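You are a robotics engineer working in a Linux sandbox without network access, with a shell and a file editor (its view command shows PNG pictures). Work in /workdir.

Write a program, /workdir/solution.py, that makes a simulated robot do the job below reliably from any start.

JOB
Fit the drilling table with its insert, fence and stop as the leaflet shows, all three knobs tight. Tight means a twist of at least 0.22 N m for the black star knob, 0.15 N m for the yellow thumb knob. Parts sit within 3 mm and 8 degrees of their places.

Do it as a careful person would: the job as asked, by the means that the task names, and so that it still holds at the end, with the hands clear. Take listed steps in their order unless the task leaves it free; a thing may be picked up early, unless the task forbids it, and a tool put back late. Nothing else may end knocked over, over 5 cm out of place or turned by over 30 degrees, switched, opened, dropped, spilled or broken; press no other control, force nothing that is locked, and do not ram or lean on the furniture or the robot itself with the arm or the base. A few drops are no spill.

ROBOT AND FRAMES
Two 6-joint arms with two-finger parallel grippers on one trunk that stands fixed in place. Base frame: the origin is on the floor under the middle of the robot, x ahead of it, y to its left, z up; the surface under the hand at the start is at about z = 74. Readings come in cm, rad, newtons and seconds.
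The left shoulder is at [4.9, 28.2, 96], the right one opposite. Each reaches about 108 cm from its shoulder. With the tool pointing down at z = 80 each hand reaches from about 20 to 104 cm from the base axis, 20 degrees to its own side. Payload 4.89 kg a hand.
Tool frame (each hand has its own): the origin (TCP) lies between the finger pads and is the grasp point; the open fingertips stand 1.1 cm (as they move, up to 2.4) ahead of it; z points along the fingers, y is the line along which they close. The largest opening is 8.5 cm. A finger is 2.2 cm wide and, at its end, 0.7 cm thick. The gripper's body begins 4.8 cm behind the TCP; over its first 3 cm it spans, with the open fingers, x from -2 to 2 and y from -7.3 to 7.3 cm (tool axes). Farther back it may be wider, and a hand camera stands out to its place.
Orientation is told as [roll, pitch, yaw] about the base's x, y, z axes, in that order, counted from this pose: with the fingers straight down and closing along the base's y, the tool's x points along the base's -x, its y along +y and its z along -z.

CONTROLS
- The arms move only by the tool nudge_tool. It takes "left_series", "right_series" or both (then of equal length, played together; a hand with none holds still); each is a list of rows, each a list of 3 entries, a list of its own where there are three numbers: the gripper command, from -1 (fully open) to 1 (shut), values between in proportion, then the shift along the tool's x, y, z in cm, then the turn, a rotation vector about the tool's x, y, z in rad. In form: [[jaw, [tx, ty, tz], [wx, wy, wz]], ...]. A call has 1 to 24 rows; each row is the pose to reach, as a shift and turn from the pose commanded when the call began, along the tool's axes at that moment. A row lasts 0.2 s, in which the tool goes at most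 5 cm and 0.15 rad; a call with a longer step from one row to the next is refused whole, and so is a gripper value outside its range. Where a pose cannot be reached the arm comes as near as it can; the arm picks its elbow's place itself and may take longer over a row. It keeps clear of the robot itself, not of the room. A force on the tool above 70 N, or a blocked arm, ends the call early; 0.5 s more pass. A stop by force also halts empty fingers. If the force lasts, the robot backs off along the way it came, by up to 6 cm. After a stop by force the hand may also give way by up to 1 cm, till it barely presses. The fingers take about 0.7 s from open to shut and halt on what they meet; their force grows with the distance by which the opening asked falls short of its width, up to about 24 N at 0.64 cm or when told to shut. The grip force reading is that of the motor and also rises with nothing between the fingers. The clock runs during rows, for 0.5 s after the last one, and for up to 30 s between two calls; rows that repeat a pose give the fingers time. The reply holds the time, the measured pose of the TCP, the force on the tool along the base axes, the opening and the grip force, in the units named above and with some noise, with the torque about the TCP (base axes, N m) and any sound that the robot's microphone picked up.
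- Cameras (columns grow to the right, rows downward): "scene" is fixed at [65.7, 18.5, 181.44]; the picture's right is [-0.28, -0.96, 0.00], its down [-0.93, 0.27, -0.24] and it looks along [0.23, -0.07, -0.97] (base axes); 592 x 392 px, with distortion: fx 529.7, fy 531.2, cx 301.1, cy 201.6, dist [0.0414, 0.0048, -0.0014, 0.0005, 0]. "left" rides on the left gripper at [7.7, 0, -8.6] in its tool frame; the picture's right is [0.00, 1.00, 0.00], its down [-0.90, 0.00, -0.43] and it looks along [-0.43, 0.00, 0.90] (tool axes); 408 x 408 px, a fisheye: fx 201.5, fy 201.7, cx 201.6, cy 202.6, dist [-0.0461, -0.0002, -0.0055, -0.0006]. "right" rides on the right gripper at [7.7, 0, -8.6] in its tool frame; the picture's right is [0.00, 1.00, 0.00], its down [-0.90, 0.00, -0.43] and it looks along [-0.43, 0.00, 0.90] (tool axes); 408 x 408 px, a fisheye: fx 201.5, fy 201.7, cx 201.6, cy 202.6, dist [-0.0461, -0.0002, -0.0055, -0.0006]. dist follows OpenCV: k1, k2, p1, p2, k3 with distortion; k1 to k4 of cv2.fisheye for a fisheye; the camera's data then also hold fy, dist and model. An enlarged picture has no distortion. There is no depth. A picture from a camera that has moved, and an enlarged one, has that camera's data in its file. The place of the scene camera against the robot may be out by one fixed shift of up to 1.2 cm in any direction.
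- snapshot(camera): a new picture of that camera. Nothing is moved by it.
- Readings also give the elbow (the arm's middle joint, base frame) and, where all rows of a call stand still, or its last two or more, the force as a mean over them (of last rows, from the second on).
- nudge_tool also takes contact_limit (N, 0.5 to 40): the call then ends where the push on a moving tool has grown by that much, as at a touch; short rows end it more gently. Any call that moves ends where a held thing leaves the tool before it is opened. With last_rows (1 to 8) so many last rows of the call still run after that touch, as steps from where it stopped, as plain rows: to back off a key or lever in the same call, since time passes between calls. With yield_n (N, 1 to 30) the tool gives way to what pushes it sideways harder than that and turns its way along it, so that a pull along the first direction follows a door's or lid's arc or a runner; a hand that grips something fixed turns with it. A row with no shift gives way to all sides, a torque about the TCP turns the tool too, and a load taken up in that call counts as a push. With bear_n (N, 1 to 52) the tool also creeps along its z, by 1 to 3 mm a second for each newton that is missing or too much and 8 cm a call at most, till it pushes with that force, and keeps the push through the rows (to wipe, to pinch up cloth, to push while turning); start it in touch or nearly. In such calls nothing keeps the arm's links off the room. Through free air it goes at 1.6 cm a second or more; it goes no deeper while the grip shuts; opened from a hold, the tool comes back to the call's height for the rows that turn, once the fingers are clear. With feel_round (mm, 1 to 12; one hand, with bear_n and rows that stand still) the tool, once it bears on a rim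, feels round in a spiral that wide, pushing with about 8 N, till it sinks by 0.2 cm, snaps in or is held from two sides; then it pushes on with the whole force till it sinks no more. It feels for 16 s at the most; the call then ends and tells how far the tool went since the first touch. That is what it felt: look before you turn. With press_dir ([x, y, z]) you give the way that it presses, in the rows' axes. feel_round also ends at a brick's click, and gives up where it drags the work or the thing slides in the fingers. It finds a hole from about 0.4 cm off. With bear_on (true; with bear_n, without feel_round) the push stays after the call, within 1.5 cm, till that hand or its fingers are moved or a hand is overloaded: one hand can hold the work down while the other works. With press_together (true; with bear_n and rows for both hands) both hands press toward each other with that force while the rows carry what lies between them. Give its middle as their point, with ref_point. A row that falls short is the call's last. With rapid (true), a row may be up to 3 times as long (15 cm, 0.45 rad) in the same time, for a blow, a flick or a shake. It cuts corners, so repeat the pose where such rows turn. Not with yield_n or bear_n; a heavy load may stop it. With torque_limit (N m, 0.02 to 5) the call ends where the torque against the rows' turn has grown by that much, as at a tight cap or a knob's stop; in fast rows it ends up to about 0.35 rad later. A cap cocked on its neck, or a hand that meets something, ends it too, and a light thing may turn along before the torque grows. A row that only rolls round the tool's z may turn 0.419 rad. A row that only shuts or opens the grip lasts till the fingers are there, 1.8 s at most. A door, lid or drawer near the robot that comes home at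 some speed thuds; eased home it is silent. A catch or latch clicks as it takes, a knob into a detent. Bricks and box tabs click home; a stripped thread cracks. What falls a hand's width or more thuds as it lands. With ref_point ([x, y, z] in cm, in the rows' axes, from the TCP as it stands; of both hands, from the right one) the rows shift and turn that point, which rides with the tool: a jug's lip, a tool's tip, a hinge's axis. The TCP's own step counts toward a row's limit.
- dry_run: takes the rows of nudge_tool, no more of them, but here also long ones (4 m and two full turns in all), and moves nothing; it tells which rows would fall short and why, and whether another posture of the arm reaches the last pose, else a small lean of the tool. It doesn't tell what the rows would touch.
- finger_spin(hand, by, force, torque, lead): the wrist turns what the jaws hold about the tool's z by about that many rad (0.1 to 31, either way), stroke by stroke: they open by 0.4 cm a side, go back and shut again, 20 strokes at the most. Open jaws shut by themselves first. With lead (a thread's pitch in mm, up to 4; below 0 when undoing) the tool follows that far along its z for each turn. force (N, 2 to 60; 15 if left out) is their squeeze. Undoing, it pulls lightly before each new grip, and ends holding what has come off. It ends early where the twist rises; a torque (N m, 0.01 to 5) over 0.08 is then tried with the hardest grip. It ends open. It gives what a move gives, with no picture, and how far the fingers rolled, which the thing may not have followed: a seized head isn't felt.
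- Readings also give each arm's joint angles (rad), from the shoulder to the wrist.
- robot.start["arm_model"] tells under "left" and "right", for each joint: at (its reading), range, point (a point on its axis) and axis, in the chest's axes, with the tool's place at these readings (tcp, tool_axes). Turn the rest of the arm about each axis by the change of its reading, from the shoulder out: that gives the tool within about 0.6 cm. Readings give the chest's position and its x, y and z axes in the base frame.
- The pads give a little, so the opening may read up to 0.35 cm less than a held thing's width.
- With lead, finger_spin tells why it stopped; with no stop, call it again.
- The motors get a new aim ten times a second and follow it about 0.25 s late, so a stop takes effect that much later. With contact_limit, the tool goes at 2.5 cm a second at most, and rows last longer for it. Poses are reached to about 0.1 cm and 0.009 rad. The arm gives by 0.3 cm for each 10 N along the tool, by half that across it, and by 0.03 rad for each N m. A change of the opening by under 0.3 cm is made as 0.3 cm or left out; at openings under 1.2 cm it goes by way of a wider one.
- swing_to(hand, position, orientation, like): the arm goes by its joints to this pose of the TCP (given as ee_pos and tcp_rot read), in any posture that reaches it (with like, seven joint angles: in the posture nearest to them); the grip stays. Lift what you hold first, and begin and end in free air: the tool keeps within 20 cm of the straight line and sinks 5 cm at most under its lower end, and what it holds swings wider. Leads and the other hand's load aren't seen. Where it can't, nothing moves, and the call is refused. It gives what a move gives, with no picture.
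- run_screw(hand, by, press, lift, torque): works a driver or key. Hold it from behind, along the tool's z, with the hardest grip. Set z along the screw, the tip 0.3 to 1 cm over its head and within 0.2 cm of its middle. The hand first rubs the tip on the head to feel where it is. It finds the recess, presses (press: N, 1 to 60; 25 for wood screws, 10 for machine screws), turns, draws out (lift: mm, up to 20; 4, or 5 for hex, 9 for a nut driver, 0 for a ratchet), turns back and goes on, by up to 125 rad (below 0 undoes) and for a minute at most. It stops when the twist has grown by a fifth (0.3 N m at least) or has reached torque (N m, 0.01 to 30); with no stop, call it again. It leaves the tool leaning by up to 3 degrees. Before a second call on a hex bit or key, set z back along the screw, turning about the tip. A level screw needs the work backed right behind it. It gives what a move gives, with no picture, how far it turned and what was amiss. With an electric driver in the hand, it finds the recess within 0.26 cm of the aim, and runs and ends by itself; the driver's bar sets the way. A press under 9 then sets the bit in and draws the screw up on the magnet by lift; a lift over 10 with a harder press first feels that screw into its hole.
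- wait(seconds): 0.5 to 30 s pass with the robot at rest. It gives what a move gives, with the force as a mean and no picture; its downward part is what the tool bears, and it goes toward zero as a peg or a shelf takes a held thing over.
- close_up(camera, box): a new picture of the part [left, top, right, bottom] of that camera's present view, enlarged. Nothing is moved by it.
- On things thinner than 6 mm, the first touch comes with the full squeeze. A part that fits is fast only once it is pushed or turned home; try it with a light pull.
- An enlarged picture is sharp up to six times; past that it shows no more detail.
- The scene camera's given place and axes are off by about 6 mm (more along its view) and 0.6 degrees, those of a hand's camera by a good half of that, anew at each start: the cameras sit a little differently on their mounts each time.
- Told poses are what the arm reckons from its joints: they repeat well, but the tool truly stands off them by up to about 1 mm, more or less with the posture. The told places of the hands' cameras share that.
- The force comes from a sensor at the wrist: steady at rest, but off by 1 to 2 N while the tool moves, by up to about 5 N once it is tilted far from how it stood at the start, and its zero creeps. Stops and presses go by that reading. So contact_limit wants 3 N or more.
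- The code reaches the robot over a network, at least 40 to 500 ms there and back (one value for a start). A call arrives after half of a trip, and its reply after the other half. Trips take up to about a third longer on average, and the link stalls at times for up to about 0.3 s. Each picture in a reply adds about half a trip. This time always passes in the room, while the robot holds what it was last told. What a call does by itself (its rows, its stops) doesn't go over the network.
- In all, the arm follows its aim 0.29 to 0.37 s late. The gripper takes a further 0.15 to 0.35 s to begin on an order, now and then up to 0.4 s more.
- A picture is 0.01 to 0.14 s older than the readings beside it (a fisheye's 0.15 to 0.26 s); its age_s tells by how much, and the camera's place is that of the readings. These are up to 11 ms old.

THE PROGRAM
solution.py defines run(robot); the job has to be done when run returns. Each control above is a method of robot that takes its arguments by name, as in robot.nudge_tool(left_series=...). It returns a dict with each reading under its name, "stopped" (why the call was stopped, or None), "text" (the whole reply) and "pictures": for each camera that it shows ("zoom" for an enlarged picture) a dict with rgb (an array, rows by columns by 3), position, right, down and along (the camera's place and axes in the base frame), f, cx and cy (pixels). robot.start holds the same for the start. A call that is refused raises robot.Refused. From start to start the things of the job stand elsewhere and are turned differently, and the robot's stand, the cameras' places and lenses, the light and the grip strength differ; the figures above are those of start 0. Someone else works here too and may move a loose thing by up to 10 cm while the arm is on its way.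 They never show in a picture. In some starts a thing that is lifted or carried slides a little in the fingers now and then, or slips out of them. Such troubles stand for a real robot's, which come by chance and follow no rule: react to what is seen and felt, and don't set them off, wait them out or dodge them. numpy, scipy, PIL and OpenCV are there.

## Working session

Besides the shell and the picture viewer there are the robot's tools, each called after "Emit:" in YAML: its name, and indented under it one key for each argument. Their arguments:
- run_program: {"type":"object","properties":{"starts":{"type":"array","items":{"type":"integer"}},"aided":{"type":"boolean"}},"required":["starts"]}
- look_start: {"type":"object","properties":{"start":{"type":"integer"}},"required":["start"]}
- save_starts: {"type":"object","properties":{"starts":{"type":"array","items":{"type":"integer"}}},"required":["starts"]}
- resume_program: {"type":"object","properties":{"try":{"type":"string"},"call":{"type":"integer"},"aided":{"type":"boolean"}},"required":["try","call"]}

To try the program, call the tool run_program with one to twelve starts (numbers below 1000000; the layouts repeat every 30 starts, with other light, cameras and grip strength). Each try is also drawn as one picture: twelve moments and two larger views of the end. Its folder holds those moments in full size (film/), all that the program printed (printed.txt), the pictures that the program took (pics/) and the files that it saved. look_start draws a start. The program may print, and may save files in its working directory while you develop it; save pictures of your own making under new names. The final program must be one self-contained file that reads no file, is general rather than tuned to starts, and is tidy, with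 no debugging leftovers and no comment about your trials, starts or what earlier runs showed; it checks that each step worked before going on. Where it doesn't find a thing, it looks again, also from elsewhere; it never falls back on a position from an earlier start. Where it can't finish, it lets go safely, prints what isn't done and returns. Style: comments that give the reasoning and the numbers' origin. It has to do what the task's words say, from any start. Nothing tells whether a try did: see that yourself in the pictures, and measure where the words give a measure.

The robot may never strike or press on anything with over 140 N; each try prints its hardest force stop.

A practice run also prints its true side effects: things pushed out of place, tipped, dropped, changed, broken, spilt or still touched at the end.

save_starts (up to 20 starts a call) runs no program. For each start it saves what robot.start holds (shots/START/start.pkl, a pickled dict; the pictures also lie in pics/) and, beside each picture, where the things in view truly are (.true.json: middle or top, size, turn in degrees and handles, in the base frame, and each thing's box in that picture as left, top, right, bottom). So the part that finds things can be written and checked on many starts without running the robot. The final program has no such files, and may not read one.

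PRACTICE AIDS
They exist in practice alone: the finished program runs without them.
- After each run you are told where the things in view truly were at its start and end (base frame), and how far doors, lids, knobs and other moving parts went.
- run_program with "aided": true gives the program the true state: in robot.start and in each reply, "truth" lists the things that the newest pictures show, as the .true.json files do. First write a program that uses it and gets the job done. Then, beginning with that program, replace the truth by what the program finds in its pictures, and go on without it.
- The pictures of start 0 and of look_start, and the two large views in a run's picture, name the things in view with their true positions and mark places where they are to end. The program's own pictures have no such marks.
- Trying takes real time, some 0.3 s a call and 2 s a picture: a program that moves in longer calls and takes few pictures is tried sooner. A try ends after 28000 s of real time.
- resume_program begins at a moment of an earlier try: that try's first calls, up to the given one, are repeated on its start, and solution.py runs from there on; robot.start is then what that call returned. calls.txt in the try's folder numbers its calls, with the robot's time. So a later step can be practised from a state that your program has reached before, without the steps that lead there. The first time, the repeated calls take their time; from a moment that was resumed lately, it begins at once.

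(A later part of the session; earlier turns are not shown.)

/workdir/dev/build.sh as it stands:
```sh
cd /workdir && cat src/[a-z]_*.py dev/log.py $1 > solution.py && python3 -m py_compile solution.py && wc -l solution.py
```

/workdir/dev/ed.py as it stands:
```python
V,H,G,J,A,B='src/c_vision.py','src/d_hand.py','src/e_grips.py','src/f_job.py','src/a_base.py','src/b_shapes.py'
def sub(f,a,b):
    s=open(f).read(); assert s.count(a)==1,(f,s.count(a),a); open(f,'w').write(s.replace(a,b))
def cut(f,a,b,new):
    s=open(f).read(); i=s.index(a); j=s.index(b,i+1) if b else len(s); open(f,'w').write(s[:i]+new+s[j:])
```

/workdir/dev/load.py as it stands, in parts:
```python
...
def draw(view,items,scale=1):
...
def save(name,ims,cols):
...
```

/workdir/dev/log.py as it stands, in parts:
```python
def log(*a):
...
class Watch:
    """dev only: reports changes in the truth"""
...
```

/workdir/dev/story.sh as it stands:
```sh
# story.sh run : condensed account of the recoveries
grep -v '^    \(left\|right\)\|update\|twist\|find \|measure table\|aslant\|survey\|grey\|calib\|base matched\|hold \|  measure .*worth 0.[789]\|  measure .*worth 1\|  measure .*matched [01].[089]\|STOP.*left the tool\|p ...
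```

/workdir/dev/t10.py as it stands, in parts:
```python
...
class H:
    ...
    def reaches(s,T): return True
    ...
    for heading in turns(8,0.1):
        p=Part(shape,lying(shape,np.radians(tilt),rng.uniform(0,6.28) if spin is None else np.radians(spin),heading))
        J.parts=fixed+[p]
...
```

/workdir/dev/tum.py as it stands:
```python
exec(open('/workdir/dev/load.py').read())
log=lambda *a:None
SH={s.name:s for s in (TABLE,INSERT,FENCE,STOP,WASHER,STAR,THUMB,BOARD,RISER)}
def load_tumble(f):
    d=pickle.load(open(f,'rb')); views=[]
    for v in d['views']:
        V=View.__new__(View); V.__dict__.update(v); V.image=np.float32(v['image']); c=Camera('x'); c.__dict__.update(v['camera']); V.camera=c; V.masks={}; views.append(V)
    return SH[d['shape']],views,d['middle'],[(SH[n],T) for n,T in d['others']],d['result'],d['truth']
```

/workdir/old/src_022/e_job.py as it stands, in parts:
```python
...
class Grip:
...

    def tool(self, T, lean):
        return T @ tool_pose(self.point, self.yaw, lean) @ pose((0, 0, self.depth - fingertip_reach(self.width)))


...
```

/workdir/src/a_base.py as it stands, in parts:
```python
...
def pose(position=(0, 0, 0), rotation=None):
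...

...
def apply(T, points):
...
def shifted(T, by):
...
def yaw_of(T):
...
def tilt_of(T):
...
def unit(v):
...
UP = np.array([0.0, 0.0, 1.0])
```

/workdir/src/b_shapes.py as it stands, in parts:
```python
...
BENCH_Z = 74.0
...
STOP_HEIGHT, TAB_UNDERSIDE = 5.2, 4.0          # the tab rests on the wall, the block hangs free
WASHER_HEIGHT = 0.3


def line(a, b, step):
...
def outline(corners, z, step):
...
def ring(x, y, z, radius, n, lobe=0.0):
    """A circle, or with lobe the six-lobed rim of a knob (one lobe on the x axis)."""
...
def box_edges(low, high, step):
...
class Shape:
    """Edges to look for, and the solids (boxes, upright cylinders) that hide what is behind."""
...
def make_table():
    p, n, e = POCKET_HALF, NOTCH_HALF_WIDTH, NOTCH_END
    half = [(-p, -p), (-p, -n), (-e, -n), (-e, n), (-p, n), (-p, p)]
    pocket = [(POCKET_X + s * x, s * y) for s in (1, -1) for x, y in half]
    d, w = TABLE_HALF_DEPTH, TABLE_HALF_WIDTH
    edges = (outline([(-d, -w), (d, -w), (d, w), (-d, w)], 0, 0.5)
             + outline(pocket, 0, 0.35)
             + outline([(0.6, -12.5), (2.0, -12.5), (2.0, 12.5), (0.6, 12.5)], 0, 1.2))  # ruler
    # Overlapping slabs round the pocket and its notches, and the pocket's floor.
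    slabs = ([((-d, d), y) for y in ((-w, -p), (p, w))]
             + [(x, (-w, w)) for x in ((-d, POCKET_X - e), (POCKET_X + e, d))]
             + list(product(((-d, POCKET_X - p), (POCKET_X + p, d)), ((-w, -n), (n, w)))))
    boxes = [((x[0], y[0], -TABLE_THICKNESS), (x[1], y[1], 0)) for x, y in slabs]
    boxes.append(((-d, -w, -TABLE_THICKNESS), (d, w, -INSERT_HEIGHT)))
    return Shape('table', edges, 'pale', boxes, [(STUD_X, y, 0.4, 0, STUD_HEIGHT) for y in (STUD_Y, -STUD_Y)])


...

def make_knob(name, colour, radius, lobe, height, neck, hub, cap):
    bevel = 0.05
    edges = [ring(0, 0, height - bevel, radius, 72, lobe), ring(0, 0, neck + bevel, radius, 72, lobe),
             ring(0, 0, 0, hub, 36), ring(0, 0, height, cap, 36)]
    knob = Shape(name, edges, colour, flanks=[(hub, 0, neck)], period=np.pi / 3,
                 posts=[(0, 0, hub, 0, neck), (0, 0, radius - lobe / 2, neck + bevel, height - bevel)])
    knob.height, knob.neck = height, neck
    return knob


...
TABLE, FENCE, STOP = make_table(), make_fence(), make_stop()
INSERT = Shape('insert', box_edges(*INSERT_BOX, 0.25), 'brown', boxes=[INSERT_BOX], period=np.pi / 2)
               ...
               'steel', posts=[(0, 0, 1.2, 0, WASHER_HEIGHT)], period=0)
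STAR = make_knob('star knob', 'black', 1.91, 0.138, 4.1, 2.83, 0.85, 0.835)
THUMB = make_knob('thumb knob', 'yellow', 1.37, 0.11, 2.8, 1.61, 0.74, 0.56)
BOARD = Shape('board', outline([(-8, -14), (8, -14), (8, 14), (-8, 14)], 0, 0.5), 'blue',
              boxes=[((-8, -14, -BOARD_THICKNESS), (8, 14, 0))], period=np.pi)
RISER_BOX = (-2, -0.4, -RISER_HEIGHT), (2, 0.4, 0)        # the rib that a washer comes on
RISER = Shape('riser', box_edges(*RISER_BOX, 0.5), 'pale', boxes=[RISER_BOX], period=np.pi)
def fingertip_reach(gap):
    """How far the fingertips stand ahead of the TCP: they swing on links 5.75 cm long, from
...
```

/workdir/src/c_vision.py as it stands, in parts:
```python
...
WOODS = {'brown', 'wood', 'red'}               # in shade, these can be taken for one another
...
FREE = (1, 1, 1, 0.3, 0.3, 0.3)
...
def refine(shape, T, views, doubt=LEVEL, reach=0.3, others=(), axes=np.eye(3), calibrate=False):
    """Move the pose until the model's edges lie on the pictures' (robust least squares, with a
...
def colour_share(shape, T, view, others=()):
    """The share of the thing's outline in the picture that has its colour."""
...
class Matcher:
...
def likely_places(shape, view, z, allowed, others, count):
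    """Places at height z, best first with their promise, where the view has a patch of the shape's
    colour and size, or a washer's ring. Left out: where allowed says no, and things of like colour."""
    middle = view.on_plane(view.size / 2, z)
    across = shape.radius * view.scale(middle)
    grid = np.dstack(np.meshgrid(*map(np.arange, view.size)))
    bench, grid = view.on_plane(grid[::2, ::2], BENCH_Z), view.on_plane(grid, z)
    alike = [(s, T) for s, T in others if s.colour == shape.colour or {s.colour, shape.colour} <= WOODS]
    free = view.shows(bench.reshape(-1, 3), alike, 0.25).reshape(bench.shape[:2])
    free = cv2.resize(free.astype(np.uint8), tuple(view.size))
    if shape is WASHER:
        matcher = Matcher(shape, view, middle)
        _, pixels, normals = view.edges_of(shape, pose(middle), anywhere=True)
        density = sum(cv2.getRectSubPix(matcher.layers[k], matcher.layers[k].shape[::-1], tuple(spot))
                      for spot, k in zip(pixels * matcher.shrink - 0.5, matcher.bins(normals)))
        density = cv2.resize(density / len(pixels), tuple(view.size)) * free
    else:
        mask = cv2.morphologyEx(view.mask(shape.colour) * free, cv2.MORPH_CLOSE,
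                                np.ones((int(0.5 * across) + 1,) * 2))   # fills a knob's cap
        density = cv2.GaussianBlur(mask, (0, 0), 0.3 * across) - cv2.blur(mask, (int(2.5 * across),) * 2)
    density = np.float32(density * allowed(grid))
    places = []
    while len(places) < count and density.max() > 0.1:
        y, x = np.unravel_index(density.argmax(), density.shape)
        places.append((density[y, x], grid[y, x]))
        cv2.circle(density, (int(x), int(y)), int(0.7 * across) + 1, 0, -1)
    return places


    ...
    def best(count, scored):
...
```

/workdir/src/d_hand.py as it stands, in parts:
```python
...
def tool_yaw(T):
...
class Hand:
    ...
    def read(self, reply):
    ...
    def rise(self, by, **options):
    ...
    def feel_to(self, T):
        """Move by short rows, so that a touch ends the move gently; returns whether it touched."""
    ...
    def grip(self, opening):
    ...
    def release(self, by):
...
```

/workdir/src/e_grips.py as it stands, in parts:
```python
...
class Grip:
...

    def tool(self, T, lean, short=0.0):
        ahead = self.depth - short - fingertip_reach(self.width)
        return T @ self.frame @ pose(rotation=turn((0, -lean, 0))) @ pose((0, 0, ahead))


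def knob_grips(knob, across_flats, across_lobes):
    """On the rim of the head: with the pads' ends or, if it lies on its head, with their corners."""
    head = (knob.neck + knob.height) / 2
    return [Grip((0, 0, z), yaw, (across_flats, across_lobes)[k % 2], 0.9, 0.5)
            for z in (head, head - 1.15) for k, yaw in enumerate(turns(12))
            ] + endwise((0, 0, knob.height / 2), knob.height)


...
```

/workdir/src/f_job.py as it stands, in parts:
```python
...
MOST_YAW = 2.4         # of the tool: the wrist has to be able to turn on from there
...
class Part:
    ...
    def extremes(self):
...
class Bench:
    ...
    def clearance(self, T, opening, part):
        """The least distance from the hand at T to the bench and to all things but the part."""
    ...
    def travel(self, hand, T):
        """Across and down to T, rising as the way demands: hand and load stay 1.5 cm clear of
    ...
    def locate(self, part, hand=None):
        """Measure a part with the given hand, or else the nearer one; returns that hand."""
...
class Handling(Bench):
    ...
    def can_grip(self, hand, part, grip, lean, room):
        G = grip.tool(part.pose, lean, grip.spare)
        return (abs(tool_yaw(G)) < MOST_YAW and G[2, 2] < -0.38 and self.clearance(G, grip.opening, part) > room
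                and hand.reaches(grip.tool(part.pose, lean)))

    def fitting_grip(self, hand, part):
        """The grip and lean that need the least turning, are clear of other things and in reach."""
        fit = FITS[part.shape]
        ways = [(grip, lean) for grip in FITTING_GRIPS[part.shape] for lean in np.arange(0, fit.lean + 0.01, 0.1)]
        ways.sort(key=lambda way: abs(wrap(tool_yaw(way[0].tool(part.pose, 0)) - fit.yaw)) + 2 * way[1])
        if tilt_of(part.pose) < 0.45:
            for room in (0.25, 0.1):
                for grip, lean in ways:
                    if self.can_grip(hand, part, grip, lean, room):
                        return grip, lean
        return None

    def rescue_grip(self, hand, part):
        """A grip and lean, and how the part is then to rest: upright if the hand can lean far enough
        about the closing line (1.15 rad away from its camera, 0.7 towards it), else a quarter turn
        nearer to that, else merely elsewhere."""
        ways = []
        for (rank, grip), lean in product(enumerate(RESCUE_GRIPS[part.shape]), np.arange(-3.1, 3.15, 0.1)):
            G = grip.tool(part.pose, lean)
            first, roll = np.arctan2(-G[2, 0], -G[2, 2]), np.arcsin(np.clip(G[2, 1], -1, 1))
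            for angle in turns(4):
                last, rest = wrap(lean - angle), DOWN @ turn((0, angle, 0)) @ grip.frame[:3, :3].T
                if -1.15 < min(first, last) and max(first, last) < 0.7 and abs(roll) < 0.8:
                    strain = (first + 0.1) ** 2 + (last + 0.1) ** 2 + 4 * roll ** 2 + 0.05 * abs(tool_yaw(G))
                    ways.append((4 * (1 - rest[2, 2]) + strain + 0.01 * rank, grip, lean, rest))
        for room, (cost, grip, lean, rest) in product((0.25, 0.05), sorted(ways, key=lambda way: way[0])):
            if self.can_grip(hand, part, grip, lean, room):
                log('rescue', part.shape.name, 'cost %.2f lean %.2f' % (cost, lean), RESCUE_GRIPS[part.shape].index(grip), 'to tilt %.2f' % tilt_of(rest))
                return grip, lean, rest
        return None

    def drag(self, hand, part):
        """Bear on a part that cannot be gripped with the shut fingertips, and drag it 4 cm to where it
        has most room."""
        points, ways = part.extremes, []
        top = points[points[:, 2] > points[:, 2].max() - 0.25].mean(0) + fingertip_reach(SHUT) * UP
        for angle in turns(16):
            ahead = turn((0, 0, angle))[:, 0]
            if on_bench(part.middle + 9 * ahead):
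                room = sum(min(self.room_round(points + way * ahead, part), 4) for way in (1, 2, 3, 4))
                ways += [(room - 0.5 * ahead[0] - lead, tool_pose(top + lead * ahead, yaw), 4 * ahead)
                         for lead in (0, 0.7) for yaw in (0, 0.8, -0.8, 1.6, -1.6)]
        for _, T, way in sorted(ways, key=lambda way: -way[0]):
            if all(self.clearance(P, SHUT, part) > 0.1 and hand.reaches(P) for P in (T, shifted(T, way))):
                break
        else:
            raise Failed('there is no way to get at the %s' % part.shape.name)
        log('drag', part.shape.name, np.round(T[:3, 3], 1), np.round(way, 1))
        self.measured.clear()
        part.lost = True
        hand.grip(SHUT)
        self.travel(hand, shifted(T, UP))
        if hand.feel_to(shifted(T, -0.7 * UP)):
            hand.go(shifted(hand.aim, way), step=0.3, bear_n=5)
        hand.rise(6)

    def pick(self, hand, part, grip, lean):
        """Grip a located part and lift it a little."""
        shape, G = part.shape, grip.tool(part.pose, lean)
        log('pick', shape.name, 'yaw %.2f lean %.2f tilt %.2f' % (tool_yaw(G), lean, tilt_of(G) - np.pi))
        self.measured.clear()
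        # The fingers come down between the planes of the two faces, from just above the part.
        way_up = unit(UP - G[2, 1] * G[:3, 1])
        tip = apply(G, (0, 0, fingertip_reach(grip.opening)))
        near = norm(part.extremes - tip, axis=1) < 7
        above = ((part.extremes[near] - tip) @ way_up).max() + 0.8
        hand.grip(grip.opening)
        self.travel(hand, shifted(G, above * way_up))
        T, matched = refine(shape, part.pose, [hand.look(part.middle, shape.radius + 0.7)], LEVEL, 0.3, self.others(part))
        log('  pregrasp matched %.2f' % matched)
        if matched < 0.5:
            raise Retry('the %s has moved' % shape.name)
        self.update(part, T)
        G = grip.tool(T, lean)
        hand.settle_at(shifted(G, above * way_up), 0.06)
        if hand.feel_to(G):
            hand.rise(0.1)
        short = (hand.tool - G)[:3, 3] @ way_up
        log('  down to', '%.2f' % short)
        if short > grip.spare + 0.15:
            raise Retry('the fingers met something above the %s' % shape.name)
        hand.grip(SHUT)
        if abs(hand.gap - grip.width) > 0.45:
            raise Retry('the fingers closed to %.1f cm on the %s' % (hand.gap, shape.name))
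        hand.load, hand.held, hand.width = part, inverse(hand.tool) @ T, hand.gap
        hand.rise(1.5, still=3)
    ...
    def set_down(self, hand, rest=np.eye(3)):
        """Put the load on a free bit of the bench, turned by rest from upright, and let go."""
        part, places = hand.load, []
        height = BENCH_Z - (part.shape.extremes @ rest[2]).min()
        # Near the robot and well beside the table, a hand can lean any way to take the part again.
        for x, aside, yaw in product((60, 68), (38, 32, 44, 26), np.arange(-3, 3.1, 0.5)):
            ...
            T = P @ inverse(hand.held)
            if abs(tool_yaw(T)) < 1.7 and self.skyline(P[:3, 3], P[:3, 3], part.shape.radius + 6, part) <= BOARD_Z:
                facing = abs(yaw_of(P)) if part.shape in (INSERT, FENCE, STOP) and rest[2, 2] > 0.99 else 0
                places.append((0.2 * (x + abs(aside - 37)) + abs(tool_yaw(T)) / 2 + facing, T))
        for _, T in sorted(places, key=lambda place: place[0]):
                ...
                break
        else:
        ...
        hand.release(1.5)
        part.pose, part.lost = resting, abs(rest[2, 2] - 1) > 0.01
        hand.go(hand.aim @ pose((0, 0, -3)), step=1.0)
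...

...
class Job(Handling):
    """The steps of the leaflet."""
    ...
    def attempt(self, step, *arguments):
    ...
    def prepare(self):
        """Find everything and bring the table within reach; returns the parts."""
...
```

```bash
cd /workdir && cat > /tmp/e.py <<'EOF'
exec(open('dev/ed.py').read())
sub(G,'''    def tool(self, T, lean, short=0.0):
        ahead = self.depth - short - fingertip_reach(self.width)
''','''    def tool(self, T, lean):
        ahead = self.depth - fingertip_reach(self.width)
''')
sub(G,'''def knob_grips(''','''def way_up(G):
    """The fingers come and go between the planes of the two faces, as near to upright as may be."""
    return unit(UP - G[2, 1] * G[:3, 1])


def knob_grips(''')
cut(J,'''        G = grip.tool(part.pose, lean, grip.spare)''','''    def fitting_grip''','''        G = grip.tool(part.pose, lean)
        return (abs(tool_yaw(G)) < MOST_YAW and G[2, 2] < -0.38
                and self.clearance(shifted(G, grip.spare * way_up(G)), grip.opening, part) > room and hand.reaches(G))

''')
sub(J,'''        # The fingers come down between the planes of the two faces, from just above the part.
        way_up = unit(UP - G[2, 1] * G[:3, 1])
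        tip = apply(G, (0, 0, fingertip_reach(grip.opening)))
''','''        up, tip = way_up(G), apply(G, (0, 0, fingertip_reach(grip.opening)))
''')
sub(J,'''above = ((part.extremes[near] - tip) @ way_up).max() + 0.8''','''above = ((part.extremes[near] - tip) @ up).max() + 0.8 + 1.1 * abs(G[:3, 0] @ up)    # 1.1: a pad's corner''')
sub(J,'''shifted(G, above * way_up))''','''shifted(G, above * up))''')
sub(J,'''shifted(G, above * way_up), 0.06)''','''shifted(G, above * up), 0.06)''')
sub(J,'''(hand.tool - G)[:3, 3] @ way_up''','''(hand.tool - G)[:3, 3] @ up''')
sub(J,'''                facing = abs(yaw_of(P)) if part.shape in (INSERT, FENCE, STOP) and rest[2, 2] > 0.99 else 0
''','''                facing = abs(yaw_of(P)) * (part.shape in (INSERT, FENCE, STOP)) if upright else P[0, 2]
''')
sub(J,'''        part, places = hand.load, []
''','''        part, places, upright = hand.load, [], rest[2, 2] > 0.99
''')
sub(J,'''resting, abs(rest[2, 2] - 1) > 0.01''','''resting, not upright''')
sub('dev/t10.py','rng.uniform(0,6.28) if','np.pi/6 if')
EOF
python3 /tmp/e.py; python3 dev/t10.py
```

```text
star knob 69 None ['0/11', '0/11', ' 0/5', ' 0/5', ' 0/5', ' 0/5', ' 0/5', '0/11']
star knob 90 None ['0/11', ' 0/5', ' 0/5', ' 0/5', ' 0/5', ' 0/5', ' 0/5', '0/11']
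star knob 180 None ['90/12', '90/13', '90/14', '90/15', '90/17', '90/18', '90/20', '90/12']
thumb knob 69 None ['0/11', '0/11', ' 0/5', ' 0/5', ' 0/5', ' 0/5', ' 0/5', '0/11']
thumb knob 90 None ['0/11', ' 0/5', ' 0/5', ' 0/5', ' 0/5', ' 0/5', ' 0/5', '0/11']
thumb knob 180 None ['90/12', '90/13', '90/14', '90/15', '90/17', '90/18', '90/20', '90/12']
stop 63 0 [' 0/0', ' 0/0', ' 0/0', ' 0/1', ' 0/1', ' 0/1', ' 0/0', ' 0/0']
stop 90 0 [' 0/0', ' 0/0', ' 0/1', ' 0/1', ' 0/1', ' 0/1', ' 0/0', ' 0/0']
stop 90 90 [' 0/7', ' 0/7', ' 0/6', ' 0/6', ' 0/6', ' 0/6', ' 0/6', ' 0/7']
stop 90 180 [' 0/1', ' 0/1', ' 0/0', ' 0/0', ' 0/0', ' 0/0', ' 0/0', ' 0/1']
stop 90 270 [' 0/6', ' 0/6', ' 0/7', ' 0/7', ' 0/7', ' 0/7', ' 0/6', ' 0/6']
stop 180 0 ['90/0', '90/0', '90/0', '90/1', '90/1', '90/1', '90/0', '90/0']
insert 90 0 [' 0/0', ' 0/0', ' 0/2', ' 0/2', ' 0/2', ' 0/2', ' 0/0', ' 0/0']
```

```bash
cd /workdir && cat > dev/x4.py <<'EOF'

import inspect, textwrap
exec(textwrap.dedent(RESCUE_SOURCE).replace('def rescue_grip', 'def topple_grip').replace('4 * (1 - rest[2, 2])', '4 * (1 + rest[2, 2])'))
def run(robot):
    robot = Watch(robot)
    job = Job(robot); robot.job = job
    table, fence, stop, insert, thumb, star, other_star, washer, other_washer = job.prepare()
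    def topple(part):
        hand = job.locate(part)
        way = topple_grip(job, hand, part)
        job.pick(hand, part, *way[:2]); job.set_down(hand, way[2]); part.lost = True
    def rescue(part):
        for n in range(6):
            hand = job.locate(part)
            if tilt_of(part.pose) < 0.1:
                print(part.shape.name, 'upright after', n); return
            if way := job.rescue_grip(hand, part):
                job.pick(hand, part, *way[:2]); job.set_down(hand, way[2])
            else: job.drag(hand, part)
        print(part.shape.name, 'NOT upright')
    def away(part, x, y):
        hand = job.locate(part); job.pick(hand, part, *job.fitting_grip(hand, part))
        T = shifted(hand.tool, (x - part.pose[0, 3], y - part.pose[1, 3], BENCH_Z + 1 - part.pose[2, 3]))
        job.travel(hand, T); hand.feel_to(shifted(T, -1.5 * UP)); hand.release(1.5); hand.rise(6)
    for part, place in ((thumb, (78, -42)), (star, (80, -10)), (stop, (70, 58))):
        for n in range(4):
            log('TOPPLE', n)
            job.attempt(topple, part)
            job.locate(part)
            if tilt_of(part.pose) > 3: break
        print(part.shape.name, 'toppled to %.2f' % tilt_of(part.pose), 'in', n + 1)
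        log('RESCUE')
        job.attempt(rescue, part)
        job.attempt(away, part, *place)
EOF
cat > dev/withsrc.sh <<'EOF'
cd /workdir && python3 - <<P
s=open('src/f_job.py').read(); i=s.index('    def rescue_grip'); j=s.index('    def drag')
open('/tmp/extra.py','w').write('RESCUE_SOURCE = '+repr(s[i:j])+'\n'+open('$1').read())
P
sh dev/build.sh /tmp/extra.py
EOF
sh dev/withsrc.sh dev/x4.py
```

```text
1600 solution.py
```

Emit:
run_program:
  starts: [41,42]
  aided: true

```text
start 41: the program crashed; ended at 279 s after 171 calls; force stops 0; side effects: drill thumb is still touched; picture: runs/030_start41/film.png
truly, at the start (base frame, cm): drilling table middle [86.4, 8.1, 76.7], turned -91.0 degrees; drilling insert middle [87.7, 35.4, 75.6], turned -90.0 degrees; drilling fence middle [95.5, 42.5, 78.1], turned -90.0 degrees; fence stop middle [87.8, 49.4, 77.5], turned -90.0 degrees; fence washer middle [89.5, -12.5, 75.8], turned -90.0 degrees; fence washer middle [96.5, -12.5, 75.8], turned -90.0 degrees; black star knob middle [96.5, -20.5, 76.9], turned -90.0 degrees; black star knob middle [90.5, -26.0, 76.9], turned -90.0 degrees; yellow thumb knob middle [96.5, -32.0, 76.3], turned -90.0 degrees; knob board middle [93.0, -22.5, 74.8], turned -90.0 degrees; fence board middle [91.2, 42.5, 74.4], turned -90.0 degrees
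truly, at the end (base frame, cm): drilling table middle [65.0, 8.4, 76.7], turned -91.0 degrees; drilling insert middle [87.7, 35.4, 75.6], turned -90.0 degrees; drilling fence middle [95.5, 42.5, 78.1], turned -90.0 degrees; fence stop middle [87.8, 49.4, 77.5], turned -90.0 degrees; fence washer middle [89.5, -12.5, 75.8], turned -90.0 degrees; fence washer middle [96.5, -12.5, 75.8], turned -90.0 degrees; black star knob middle [96.5, -20.5, 76.9], turned -90.0 degrees; black star knob middle [90.5, -26.0, 76.9], turned -90.0 degrees; yellow thumb knob middle [60.1, -32.0, 76.8], turned -178.0 degrees; knob board middle [93.0, -22.5, 74.8], turned -90.0 degrees
Traceback (most recent call last):
  File "solution.py", line 1594, in run
    job.attempt(topple, part)
    ~~~~~~~~~~~^^^^^^^^^^^^^^
  File "solution.py", line 1478, in attempt
    return step(*arguments)
  File "solution.py", line 1577, in topple
    job.pick(hand, part, *way[:2]); job.set_down(hand, way[2]); part.lost = True
                                    ~~~~~~~~~~~~^^^^^^^^^^^^^^
  File "solution.py", line 1275, in set_down
    raise Failed('there is no room to put the %s down' % part.shape.name)
<run_path>.Failed: there is no room to put the thumb knob down

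start 42: the program crashed; ended at 298 s after 159 calls; force stops 0; side effects: drill thumb is still touched; picture: runs/030_start42/film.png
truly, at the start (base frame, cm): drilling table middle [85.3, 7.0, 76.7], turned -90.0 degrees; drilling insert middle [90.9, 33.3, 75.6], turned -76.0 degrees; drilling fence middle [96.9, 42.0, 78.1], turned -76.0 degrees; fence stop middle [87.7, 47.0, 77.5], turned -76.0 degrees; fence washer middle [89.5, -12.5, 75.8], turned -90.0 degrees; fence washer middle [96.5, -12.5, 75.8], turned -90.0 degrees; black star knob middle [96.5, -20.5, 76.9], turned -90.0 degrees; black star knob middle [90.5, -26.0, 76.9], turned -90.0 degrees; yellow thumb knob middle [96.5, -32.0, 76.3], turned -90.0 degrees
truly, at the end (base frame, cm): drilling table middle [65.3, 7.2, 76.7], turned -90.0 degrees; drilling insert middle [90.9, 33.3, 75.6], turned -76.0 degrees; drilling fence middle [96.9, 42.0, 78.1], turned -76.0 degrees; fence stop middle [87.7, 47.0, 77.5], turned -76.0 degrees; fence washer middle [89.5, -12.5, 75.8], turned -90.0 degrees; fence washer middle [96.5, -12.5, 75.8], turned -90.0 degrees; black star knob middle [96.5, -20.5, 76.9], turned -90.0 degrees; black star knob middle [90.5, -26.0, 76.9], turned -90.0 degrees; yellow thumb knob middle [60.1, -28.6, 77.0], turned -4.0 degrees; knob board middle [93.0, -22.5, 74.8], turned -90.0 degrees
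Traceback (most recent call last):
  File "solution.py", line 1594, in run
    job.attempt(topple, part)
    ~~~~~~~~~~~^^^^^^^^^^^^^^
  File "solution.py", line 1478, in attempt
    return step(*arguments)
  File "solution.py", line 1577, in topple
    job.pick(hand, part, *way[:2]); job.set_down(hand, way[2]); part.lost = True
                                    ~~~~~~~~~~~~^^^^^^^^^^^^^^
  File "solution.py", line 1275, in set_down
    raise Failed('there is no room to put the %s down' % part.shape.name)
<run_path>.Failed: there is no room to put the thumb knob down
```

```bash
cd /workdir && for s in 41 42; do sed -n '/TOPPLE 0/,$p' runs/030_start$s/log.txt | grep -v '^    \(left\|right\)\|update\|measure\|aslant'; echo; done
```

```text
TOPPLE 0
rescue thumb knob cost 5.24 lean 0.70 1 to tilt 1.57
pick thumb knob yaw -0.00 lean 0.70 tilt -0.70
  pregrasp matched 0.78
  down to 0.04
   TRUTH #85 yellow thumb knob [96.5, -31.9, 77.8] -90.0 0
  hold fits 0.75 0.77 [ 0.08 -0.01 -0.13] [0.043 0.003 0.015]
  hold thumb knob [-0.02  0.06 -0.  ] [-0.    -0.     0.021] matched 0.75
   TRUTH #88 yellow thumb knob [69.5, -31.4, 82.3] -151.0 64
   TRUTH #89 yellow thumb knob [60.1, -30.9, 83.3] -175.0 90
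   TRUTH #90 yellow thumb knob [60.1, -30.9, 76.8] -175.0 90
  hold fits 0.45 0.65 [ 0.41 -0.02  0.44] [-0.006  0.213 -0.043]
  hold thumb knob [ 0.51 -0.04  0.44] [-0.009  0.213 -0.066] matched 0.65
   TRUTH #92 yellow thumb knob [60.1, -31.6, 76.4] -178.0 77
   TRUTH #93 yellow thumb knob [60.1, -31.6, 75.3] -178.0 77
  set down [ 60.  -30.   75.1] yaw -2.025 tilt 1.570 left -0.24
   TRUTH #94 yellow thumb knob [60.1, -32.0, 75.4] -178.0 90
  seek thumb knob [(0.51, [66.0, -2.0]), (0.51, [66.0, -2.0]), (0.48, [66.0, -1.0]), (0.46, [66.0, 0.0]), (0.46, [66.0, 0.0]), (0.45, [66.0, 2.0]), (0.45, [66.0, 4.0]), (0.43, [66.0, -1.0])]
  make out thumb knob [63.39 -1.37 78.25] yaw 0.792 tilt 1.264 [64.73 -1.39 78.67] from [66.2 -1.7 76.5] [66.2 -2.5 76.5] worth 0.50
  make out thumb knob [63.7  -0.08 77.58] yaw 0.958 tilt 1.276 [65.03 -0.13 77.99] from [66.3  2.4 76.5] [66.3 -2.  76.1] worth 0.35
  make out thumb knob [64.09 17.43 76.84] yaw -0.176 tilt 1.233 [65.41 17.43 77.3 ] from [66.6 19.2 76.5] [66.6 19.4 76.1] worth 0.45
  seek thumb knob [(0.67, [60.0, -32.0]), (0.66, [60.0, -32.0]), (0.17, [59.0, -30.0]), (0.14, [61.0, -33.0]), (0.13, [60.0, -30.0]), (0.12, [59.0, -33.0]), (0.11, [58.0, -34.0])]
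  make out thumb knob [ 60.02 -30.58  75.4 ] yaw -0.998 tilt 1.594 [ 60.09 -31.98  75.36] from [ 59.9 -32.   76.5] [ 60.  -32.3  75.5] worth 0.74
TOPPLE 1
rescue thumb knob cost 1.29 lean 2.20 1 to tilt 3.14
pick thumb knob yaw -1.52 lean 2.20 tilt -0.60
  pregrasp matched 0.95
  down to -0.02
   TRUTH #170 yellow thumb knob [60.1, -32.0, 76.8] -178.0 90
  hold fits 0.96 0.95 [ 0.04 -0.   -0.01] [-0.006 -0.017  0.003]
  hold thumb knob [-0.04  0.06  0.  ] [-0.    -0.002  0.008] matched 0.96

TOPPLE 0
rescue thumb knob cost 5.27 lean 0.60 0 to tilt 1.57
pick thumb knob yaw -0.52 lean 0.60 tilt -0.60
  pregrasp matched 0.79
  down to -0.03
   TRUTH #88 yellow thumb knob [96.5, -32.0, 77.8] -90.0 0
  hold fits 0.72 0.87 [ 0.11 -0.   -0.17] [ 0.004  0.026 -0.018]
  hold thumb knob [ 0.09 -0.01 -0.17] [ 0.004  0.025 -0.011] matched 0.87
   TRUTH #91 yellow thumb knob [73.4, -29.4, 82.3] -31.0 54
   TRUTH #92 yellow thumb knob [60.0, -28.6, 83.2] -4.0 88
   TRUTH #93 yellow thumb knob [60.0, -28.7, 76.8] -4.0 88
  hold fits 0.85 0.84 [-0.02 -0.01  0.03] [ 0.038 -0.022  0.035]
  hold thumb knob [-0. -0.  0.] [-0.    -0.     0.005] matched 0.85
   TRUTH #95 yellow thumb knob [60.0, -28.7, 76.2] -3.0 89
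   TRUTH #96 yellow thumb knob [60.0, -28.7, 75.5] -3.0 89
  set down [ 60.02 -30.01  75.6 ] yaw 1.503 tilt 1.572 left 0.12
  seek thumb knob [(0.66, [62.0, -28.0]), (0.66, [62.0, -28.0]), (0.64, [62.0, -28.0]), (0.53, [68.0, 13.0]), (0.44, [68.0, -3.0]), (0.42, [68.0, -3.0]), (0.39, [68.0, -1.0]), (0.44, [68.0, 14.0])]
  make out thumb knob [ 60.03 -30.07  75.47] yaw 1.505 tilt 1.603 [ 60.13 -28.67  75.42] from [ 61.7 -27.8  76.5] [ 60.1 -28.3  75.6] worth 0.75
  make out thumb knob [63.87 15.53 78.23] yaw 0.348 tilt 1.270 [65.2  15.55 78.64] from [67.5 13.1 76.5] [66.7 18.1 76.4] worth 0.53
  make out thumb knob [63.95 -2.34 77.82] yaw 1.291 tilt 1.251 [65.28 -2.34 78.26] from [68.1 -3.3 76.5] [66.6 -3.8 76.4] worth 0.54
TOPPLE 1
rescue thumb knob cost 1.33 lean 2.20 0 to tilt 3.14
pick thumb knob yaw 1.51 lean 2.20 tilt -0.64
  pregrasp matched 0.86
  down to -0.01
   TRUTH #158 yellow thumb knob [60.1, -28.6, 77.0] -4.0 90
  hold fits 0.96 0.96 [-0.01  0.   -0.  ] [ 0.006  0.013 -0.002]
  hold thumb knob [ 0.   -0.03 -0.  ] [ 0.     0.002 -0.008] matched 0.96
```

```bash
cd /workdir && for s in 41 42; do sed -n '/TOPPLE 0/,$p' runs/030_start$s/log.txt | grep 'measure\|aslant'; ls runs/030_start$s/*.pkl; done; cat > dev/t11.py <<'EOF'
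exec(open('/workdir/dev/tum.py').read())
ims=[]
for f in sys.argv[1:]:
    shape,views,middle,others,res,truth=load_tumble(f)
    print(f,res[1],[round(float(colour_share(shape,res[0],v,others)),2) for v in views],refine(shape,res[0],views,FREE,0.1,others)[1])
    ims+=[cv2.resize(draw(v,[(shape,res[0])],2)[int(v.size[1]*.5):int(v.size[1]*1.5),int(v.size[0]*.5):int(v.size[0]*1.5)],(400,400)) for v in views]
save('/tmp/a.png',ims,3)
EOF
python3 dev/t11.py $(ls runs/030_start41/*.pkl | tail -1) $(ls runs/030_start42/*.pkl | head -1)
```

```text
  measure thumb knob [ 96.51 -31.99  74.86] yaw -0.533 tilt 0.000 worth 0.92
  measure thumb knob [ 96.57 -32.02  74.85] yaw -0.522 tilt 0.000 worth 0.86
  aslant [ 96.46 -32.05  74.91] yaw -0.539 tilt 0.038 matched 0.87
  measure thumb knob [ 96.52 -32.    74.9 ] yaw -0.527 tilt 0.000 matched 0.88
  measure thumb knob [ 60.33 -30.41  74.86] yaw -2.102 tilt 1.594 worth 0.71
  measure thumb knob [ 60.05 -30.61  75.38] yaw -2.046 tilt 1.594 worth 0.82
  aslant [ 60.01 -30.58  75.46] yaw -2.053 tilt 1.596 matched 0.79
  measure thumb knob [ 60.01 -30.58  75.46] yaw -2.053 tilt 1.596 matched 0.79
runs/030_start41/tumble0118.pkl
runs/030_start41/tumble0127.pkl
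runs/030_start41/tumble0137.pkl
runs/030_start41/tumble0153.pkl
  measure thumb knob [ 96.58 -31.98  74.91] yaw -0.515 tilt 0.000 worth 0.96
  measure thumb knob [ 96.58 -32.    74.9 ] yaw -0.524 tilt 0.000 worth 0.90
  aslant [ 96.49 -32.04  74.93] yaw -0.527 tilt 0.046 matched 0.93
  measure thumb knob [ 96.57 -31.99  74.91] yaw -0.518 tilt 0.000 matched 0.92
  measure thumb knob [ 60.03 -30.08  75.56] yaw 1.493 tilt 1.603 worth 0.78
  measure thumb knob [ 60.03 -30.08  75.55] yaw 1.509 tilt 1.603 worth 0.79
  aslant [ 60.03 -30.05  75.52] yaw 1.527 tilt 1.564 matched 0.80
  measure thumb knob [ 60.03 -30.05  75.52] yaw 1.527 tilt 1.564 matched 0.80
runs/030_start42/tumble0121.pkl
runs/030_start42/tumble0131.pkl
runs/030_start42/tumble0141.pkl
runs/030_start41/tumble0153.pkl 0.7425149700598802 [1.0, 0.98, 1.0] 0.7445109780439122
runs/030_start42/tumble0121.pkl 0.748062015503876 [1.0, 1.0, 1.0] 0.7408123791102514
```

View /tmp/a.png

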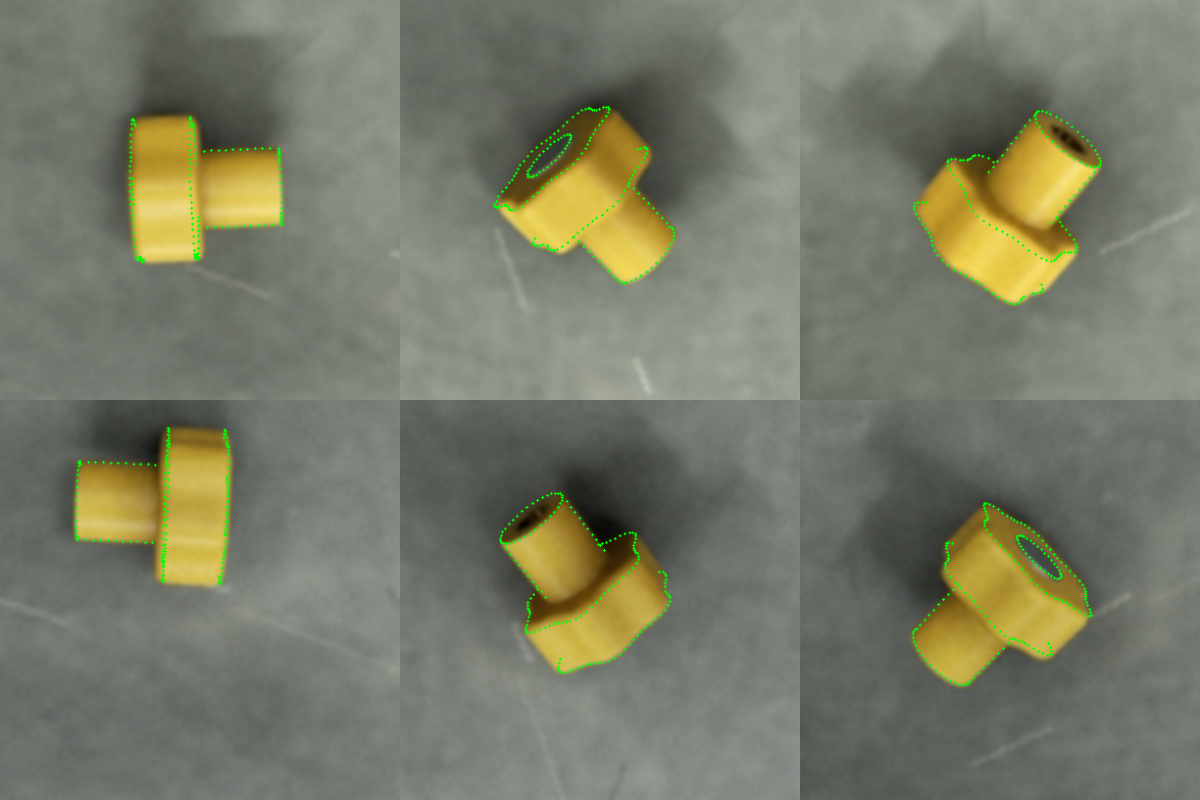

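```bash
cd /workdir && cat > dev/t13.py <<'EOF'
exec(open('/workdir/dev/tum.py').read())
def knob(name, colour, radius, lobe, height, neck, hub, cap, bevel=0.05, lower=None):
    edges = [ring(0, 0, height - bevel, radius, 72, lobe), ring(0, 0, neck + bevel, lower or radius, 72, lobe),
             ring(0, 0, 0, hub, 36), ring(0, 0, height, cap, 36)]
    return Shape(name, edges, colour, flanks=[(hub, 0, neck)], period=np.pi / 3,
                 posts=[(0, 0, hub, 0, neck), (0, 0, radius - lobe / 2, neck + bevel, height - bevel)])
for shape,p0,fs in ((THUMB,[1.37,0.11,2.8,1.61,0.74,0.56,0.05],['030_start41/tumble0153','030_start42/tumble0121','028_start40/tumble0752','028_start40/tumble0803']),
    (STAR,[1.91,0.138,4.1,2.83,0.85,0.835,0.05],['028_start37/tumble0311','028_start37/tumble0440','028_start37/tumble0679','028_start38/tumble0481','028_start38/tumble0362','028_start39/tumble0560','028_start40/tumble0367'])):
    data=[load_tumble('runs/%s.pkl'%f) for f in fs]
    def score(p):
        s=knob(shape.name,shape.colour,*p)
        return np.array([refine(s,res[0],views,FREE,0.15,others)[1] for _,views,_,others,res,_ in data])
    p=np.array(p0); best=score(p); print(best.round(2))
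    for step in (0.04,0.02,0.02):
        for k in (3,0,6,1,4,5):
            for d in (step,-step):
                q=p.copy(); q[k]+=d; s=score(q)
                if s.mean()>best.mean()+0.002: p,best=q,s
        print(p.round(3),best.round(2),flush=True)
EOF
python3 dev/t13.py
```

```text
[0.74 0.74 0.94 0.89]
[1.37 0.07 2.8  1.57 0.74 0.6  0.01] [0.85 0.89 0.87 0.78]
[ 1.35  0.09  2.8   1.59  0.72  0.6  -0.01] [0.89 0.92 0.92 0.89]
[ 1.35  0.09  2.8   1.59  0.72  0.6  -0.01] [0.89 0.92 0.92 0.89]
[0.84 0.87 0.81 0.83 0.88 0.92 0.94]
[1.91  0.138 4.1   2.83  0.81  0.835 0.05 ] [0.84 0.88 0.89 0.86 0.89 0.92 0.93]
[1.91  0.138 4.1   2.83  0.81  0.835 0.05 ] [0.84 0.88 0.89 0.86 0.89 0.92 0.93]
[1.91  0.138 4.1   2.83  0.81  0.835 0.05 ] [0.84 0.88 0.89 0.86 0.89 0.92 0.93]
```

```bash
cd /workdir && cat > /tmp/e.py <<'EOF'
exec(open('dev/ed.py').read())
sub(B,'''hub, cap):
    bevel = 0.05
''','''hub, cap, bevel):
''')
sub(B,"1.91, 0.138, 4.1, 2.83, 0.85, 0.835)","1.91, 0.138, 4.1, 2.83, 0.82, 0.835, 0.05)")
sub(B,"1.37, 0.11, 2.8, 1.61, 0.74, 0.56)","1.355, 0.095, 2.8, 1.59, 0.72, 0.6, 0.0)")
sub(B,'''RISER_BOX =''','''RULER = Shape('ruler', box_edges(*RULER_BOX, 2), 'yellow', boxes=[RULER_BOX])      # on the table
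RISER_BOX =''')
sub(B,'''WASHER_HEIGHT = 0.3
''','''WASHER_HEIGHT = 0.3
RULER_BOX = (0.6, -12.5, -0.1), (2.0, 12.5, 0)
''')
sub(B,'''             + outline([(0.6, -12.5), (2.0, -12.5), (2.0, 12.5), (0.6, 12.5)], 0, 1.2))  # ruler''','''             + box_edges(*RULER_BOX, 1.2)[4:8])''')
sub(V,'''    alike = [(s, T) for s, T in others if s.colour == shape.colour or {s.colour, shape.colour} <= WOODS]
''','''    alike = [(s, T) for s, T in others + [(RULER, T) for s, T in others if s is TABLE]
             if s.colour == shape.colour or {s.colour, shape.colour} <= WOODS]
''')
sub(J,'''        part.pose, part.lost = resting, not upright
''','''        part.pose = resting
''')
EOF
python3 /tmp/e.py; sed -i 's/^    def topple(part):/    def topple(part):\n        job.clearance = lambda *a: Job.clearance(job, *a) + 0.9 * (job.left.load is not None or job.right.load is not None)/; s/^    def rescue(part):/    def rescue(part):\n        job.__dict__.pop("clearance", None)/' dev/x4.py; sh dev/withsrc.sh dev/x4.py
```

```text
1604 solution.py
```

Emit:
run_program:
  starts: [41,42]
  aided: true

```text
start 41: the program ran to its end; ended at 1211 s after 722 calls; force stops 0; side effects: none; picture: runs/031_start41/film.png
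truly, at the start (base frame, cm): drilling table middle [86.4, 8.1, 76.7], turned -91.0 degrees; drilling insert middle [87.7, 35.4, 75.6], turned -90.0 degrees; drilling fence middle [95.5, 42.5, 78.1], turned -90.0 degrees; fence stop middle [87.8, 49.4, 77.5], turned -90.0 degrees; fence washer middle [89.5, -12.5, 75.8], turned -90.0 degrees; fence washer middle [96.5, -12.5, 75.8], turned -90.0 degrees; black star knob middle [96.5, -20.5, 76.9], turned -90.0 degrees; black star knob middle [90.5, -26.0, 76.9], turned -90.0 degrees; yellow thumb knob middle [96.5, -32.0, 76.3], turned -90.0 degrees; knob board middle [93.0, -22.5, 74.8], turned -90.0 degrees; fence board middle [91.2, 42.5, 74.4], turned -90.0 degrees
truly, at the end (base frame, cm): drilling table middle [65.0, 8.5, 76.7], turned -91.0 degrees; drilling insert middle [87.7, 35.4, 75.6], turned -90.0 degrees; drilling fence middle [95.5, 42.5, 78.1], turned -90.0 degrees; fence stop middle [68.8, 58.0, 76.6], turned -90.0 degrees; fence washer middle [89.5, -12.5, 75.8], turned -90.0 degrees; fence washer middle [96.5, -12.5, 75.8], turned -90.0 degrees; black star knob middle [96.5, -20.5, 76.9], turned -90.0 degrees; black star knob middle [80.0, -9.9, 76.0], turned -91.0 degrees; yellow thumb knob middle [78.0, -41.9, 75.4], turned -92.0 degrees; fence board middle [91.2, 42.5, 74.4], turned -90.0 degrees
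thumb knob toppled to 3.13 in 2
thumb knob upright after 2
star knob toppled to 3.14 in 2
star knob upright after 2
stop toppled to 1.10 in 4
stop upright after 2

start 42: the program ran to its end; ended at 1299 s after 667 calls; force stops 0; side effects: none; picture: runs/031_start42/film.png
truly, at the start (base frame, cm): drilling table middle [85.3, 7.0, 76.7], turned -90.0 degrees; drilling insert middle [90.9, 33.3, 75.6], turned -76.0 degrees; drilling fence middle [96.9, 42.0, 78.1], turned -76.0 degrees; fence stop middle [87.7, 47.0, 77.5], turned -76.0 degrees; fence washer middle [89.5, -12.5, 75.8], turned -90.0 degrees; fence washer middle [96.5, -12.5, 75.8], turned -90.0 degrees; black star knob middle [96.5, -20.5, 76.9], turned -90.0 degrees; black star knob middle [90.5, -26.0, 76.9], turned -90.0 degrees; yellow thumb knob middle [96.5, -32.0, 76.3], turned -90.0 degrees
truly, at the end (base frame, cm): drilling table middle [65.2, 7.2, 76.7], turned -90.0 degrees; drilling insert middle [90.9, 33.3, 75.6], turned -76.0 degrees; drilling fence middle [96.9, 42.0, 78.1], turned -76.0 degrees; fence stop middle [68.8, 58.0, 76.6], turned -90.0 degrees; fence washer middle [89.5, -12.5, 75.8], turned -90.0 degrees; fence washer middle [96.5, -12.5, 75.8], turned -90.0 degrees; black star knob middle [96.5, -20.5, 76.9], turned -90.0 degrees; black star knob middle [79.9, -10.0, 76.0], turned -90.0 degrees; yellow thumb knob middle [77.9, -41.9, 75.4], turned -121.0 degrees; fence board middle [92.6, 41.0, 74.4], turned -76.0 degrees
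thumb knob toppled to 3.13 in 2
thumb knob upright after 2
star knob toppled to 3.14 in 2
star knob upright after 2
stop toppled to 1.09 in 4
stop upright after 1
```

```bash
cd /workdir && for s in 41 42; do sh dev/story.sh 031_start$s | grep -v '^pick\|TRUTH' | tail -n 26; echo; done
```

```text
  set down [ 60.   -30.04  75.97] yaw 0.973 tilt 1.569 left 0.11
rescue star knob cost 1.41 lean 0.60 1 to tilt 0.00
  set down [ 60.02 -29.99  74.1 ] yaw -0.526 tilt 0.002 left 0.10
TOPPLE 0
rescue stop cost 5.25 lean 0.60 0 to tilt 1.57
  set down [59.96 45.94 75.04] yaw -1.495 tilt 1.571 left -0.04
  make out stop  tilt 1.103 [60.11 44.24 75.34] from [60.7 43.6 76.5] worth 0.94
TOPPLE 1
rescue stop cost 4.19 lean 1.20 0 to tilt 1.57
  set down [60.03 46.   75.05] yaw -1.499 tilt 1.570 left -0.03
  make out stop  tilt 1.103 [60.14 44.1  75.36] from [60.7 43.4 76.5] worth 0.95
TOPPLE 2
rescue stop cost 4.19 lean 1.20 0 to tilt 1.57
  set down [59.98 46.   75.06] yaw -1.492 tilt 1.572 left -0.02
  make out stop  tilt 1.105 [60.11 44.44 75.33] from [60.7 43.9 76.5] worth 0.94
TOPPLE 3
rescue stop cost 4.19 lean 1.20 0 to tilt 1.57
  set down [60.02 46.03 75.02] yaw -1.503 tilt 1.574 left -0.06
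  make out stop  tilt 1.104 [60.16 44.39 75.31] from [60.7 43.9 76.5] worth 0.96
RESCUE
rescue stop cost 0.69 lean 0.50 0 to tilt 0.00
  set down [59.97 46.   73.78] yaw -0.003 tilt 0.003 left -0.22
  measure stop [63.05 45.68 73.92] yaw 0.076 tilt 0.000 worth 0.38
  make out stop  tilt 1.102 [62.52 45.26 75.36] from [63.1 45.8 76.5] worth 0.91
rescue stop cost 0.62 lean 0.50 0 to tilt 0.00
  set down [60.02 46.05 74.06] yaw 0.002 tilt 0.006 left 0.06

  make out star knob  tilt 3.132 [ 59.88 -30.1   76.18] from [ 61.3 -29.4  76.5] worth 0.84
RESCUE
rescue star knob cost 5.36 lean 2.20 13 to tilt 1.57
  set down [ 59.98 -29.96  76.  ] yaw 0.970 tilt 1.570 left 0.14
rescue star knob cost 1.33 lean 0.60 1 to tilt 0.00
  set down [ 59.96 -30.01  74.09] yaw -0.520 tilt 0.005 left 0.09
TOPPLE 0
rescue stop cost 5.26 lean 0.60 0 to tilt 1.57
  set down [60.   46.02 75.  ] yaw -1.499 tilt 1.574 left -0.08
  make out stop  tilt 1.103 [60.14 44.13 75.37] from [61.2 44.3 76.5] worth 0.95
TOPPLE 1
rescue stop cost 4.19 lean 1.20 0 to tilt 1.57
  set down [59.98 46.01 75.08] yaw -1.495 tilt 1.571 left -0.00
  make out stop  tilt 1.104 [60.3  43.03 75.37] from [61.4 43.2 76.5] worth 0.95
TOPPLE 2
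rescue stop cost 4.19 lean 1.20 0 to tilt 1.57
  set down [60.04 46.03 74.99] yaw -1.500 tilt 1.569 left -0.09
  make out stop  tilt 1.102 [60.21 44.25 75.4 ] from [61.3 44.3 76.5] worth 0.93
TOPPLE 3
rescue stop cost 4.19 lean 1.20 0 to tilt 1.57
  set down [60.06 46.   75.01] yaw -1.498 tilt 1.571 left -0.07
  make out stop  tilt 1.107 [60.22 44.05 75.4 ] from [61.3 44.1 76.5] worth 0.93
  measure stop [60.13 45.82 73.17] yaw -1.505 tilt 1.094 matched 0.68
RESCUE
rescue stop cost 0.68 lean 0.40 0 to tilt 0.00
  set down [60.02 46.01 74.06] yaw -0.001 tilt 0.004 left 0.06
```

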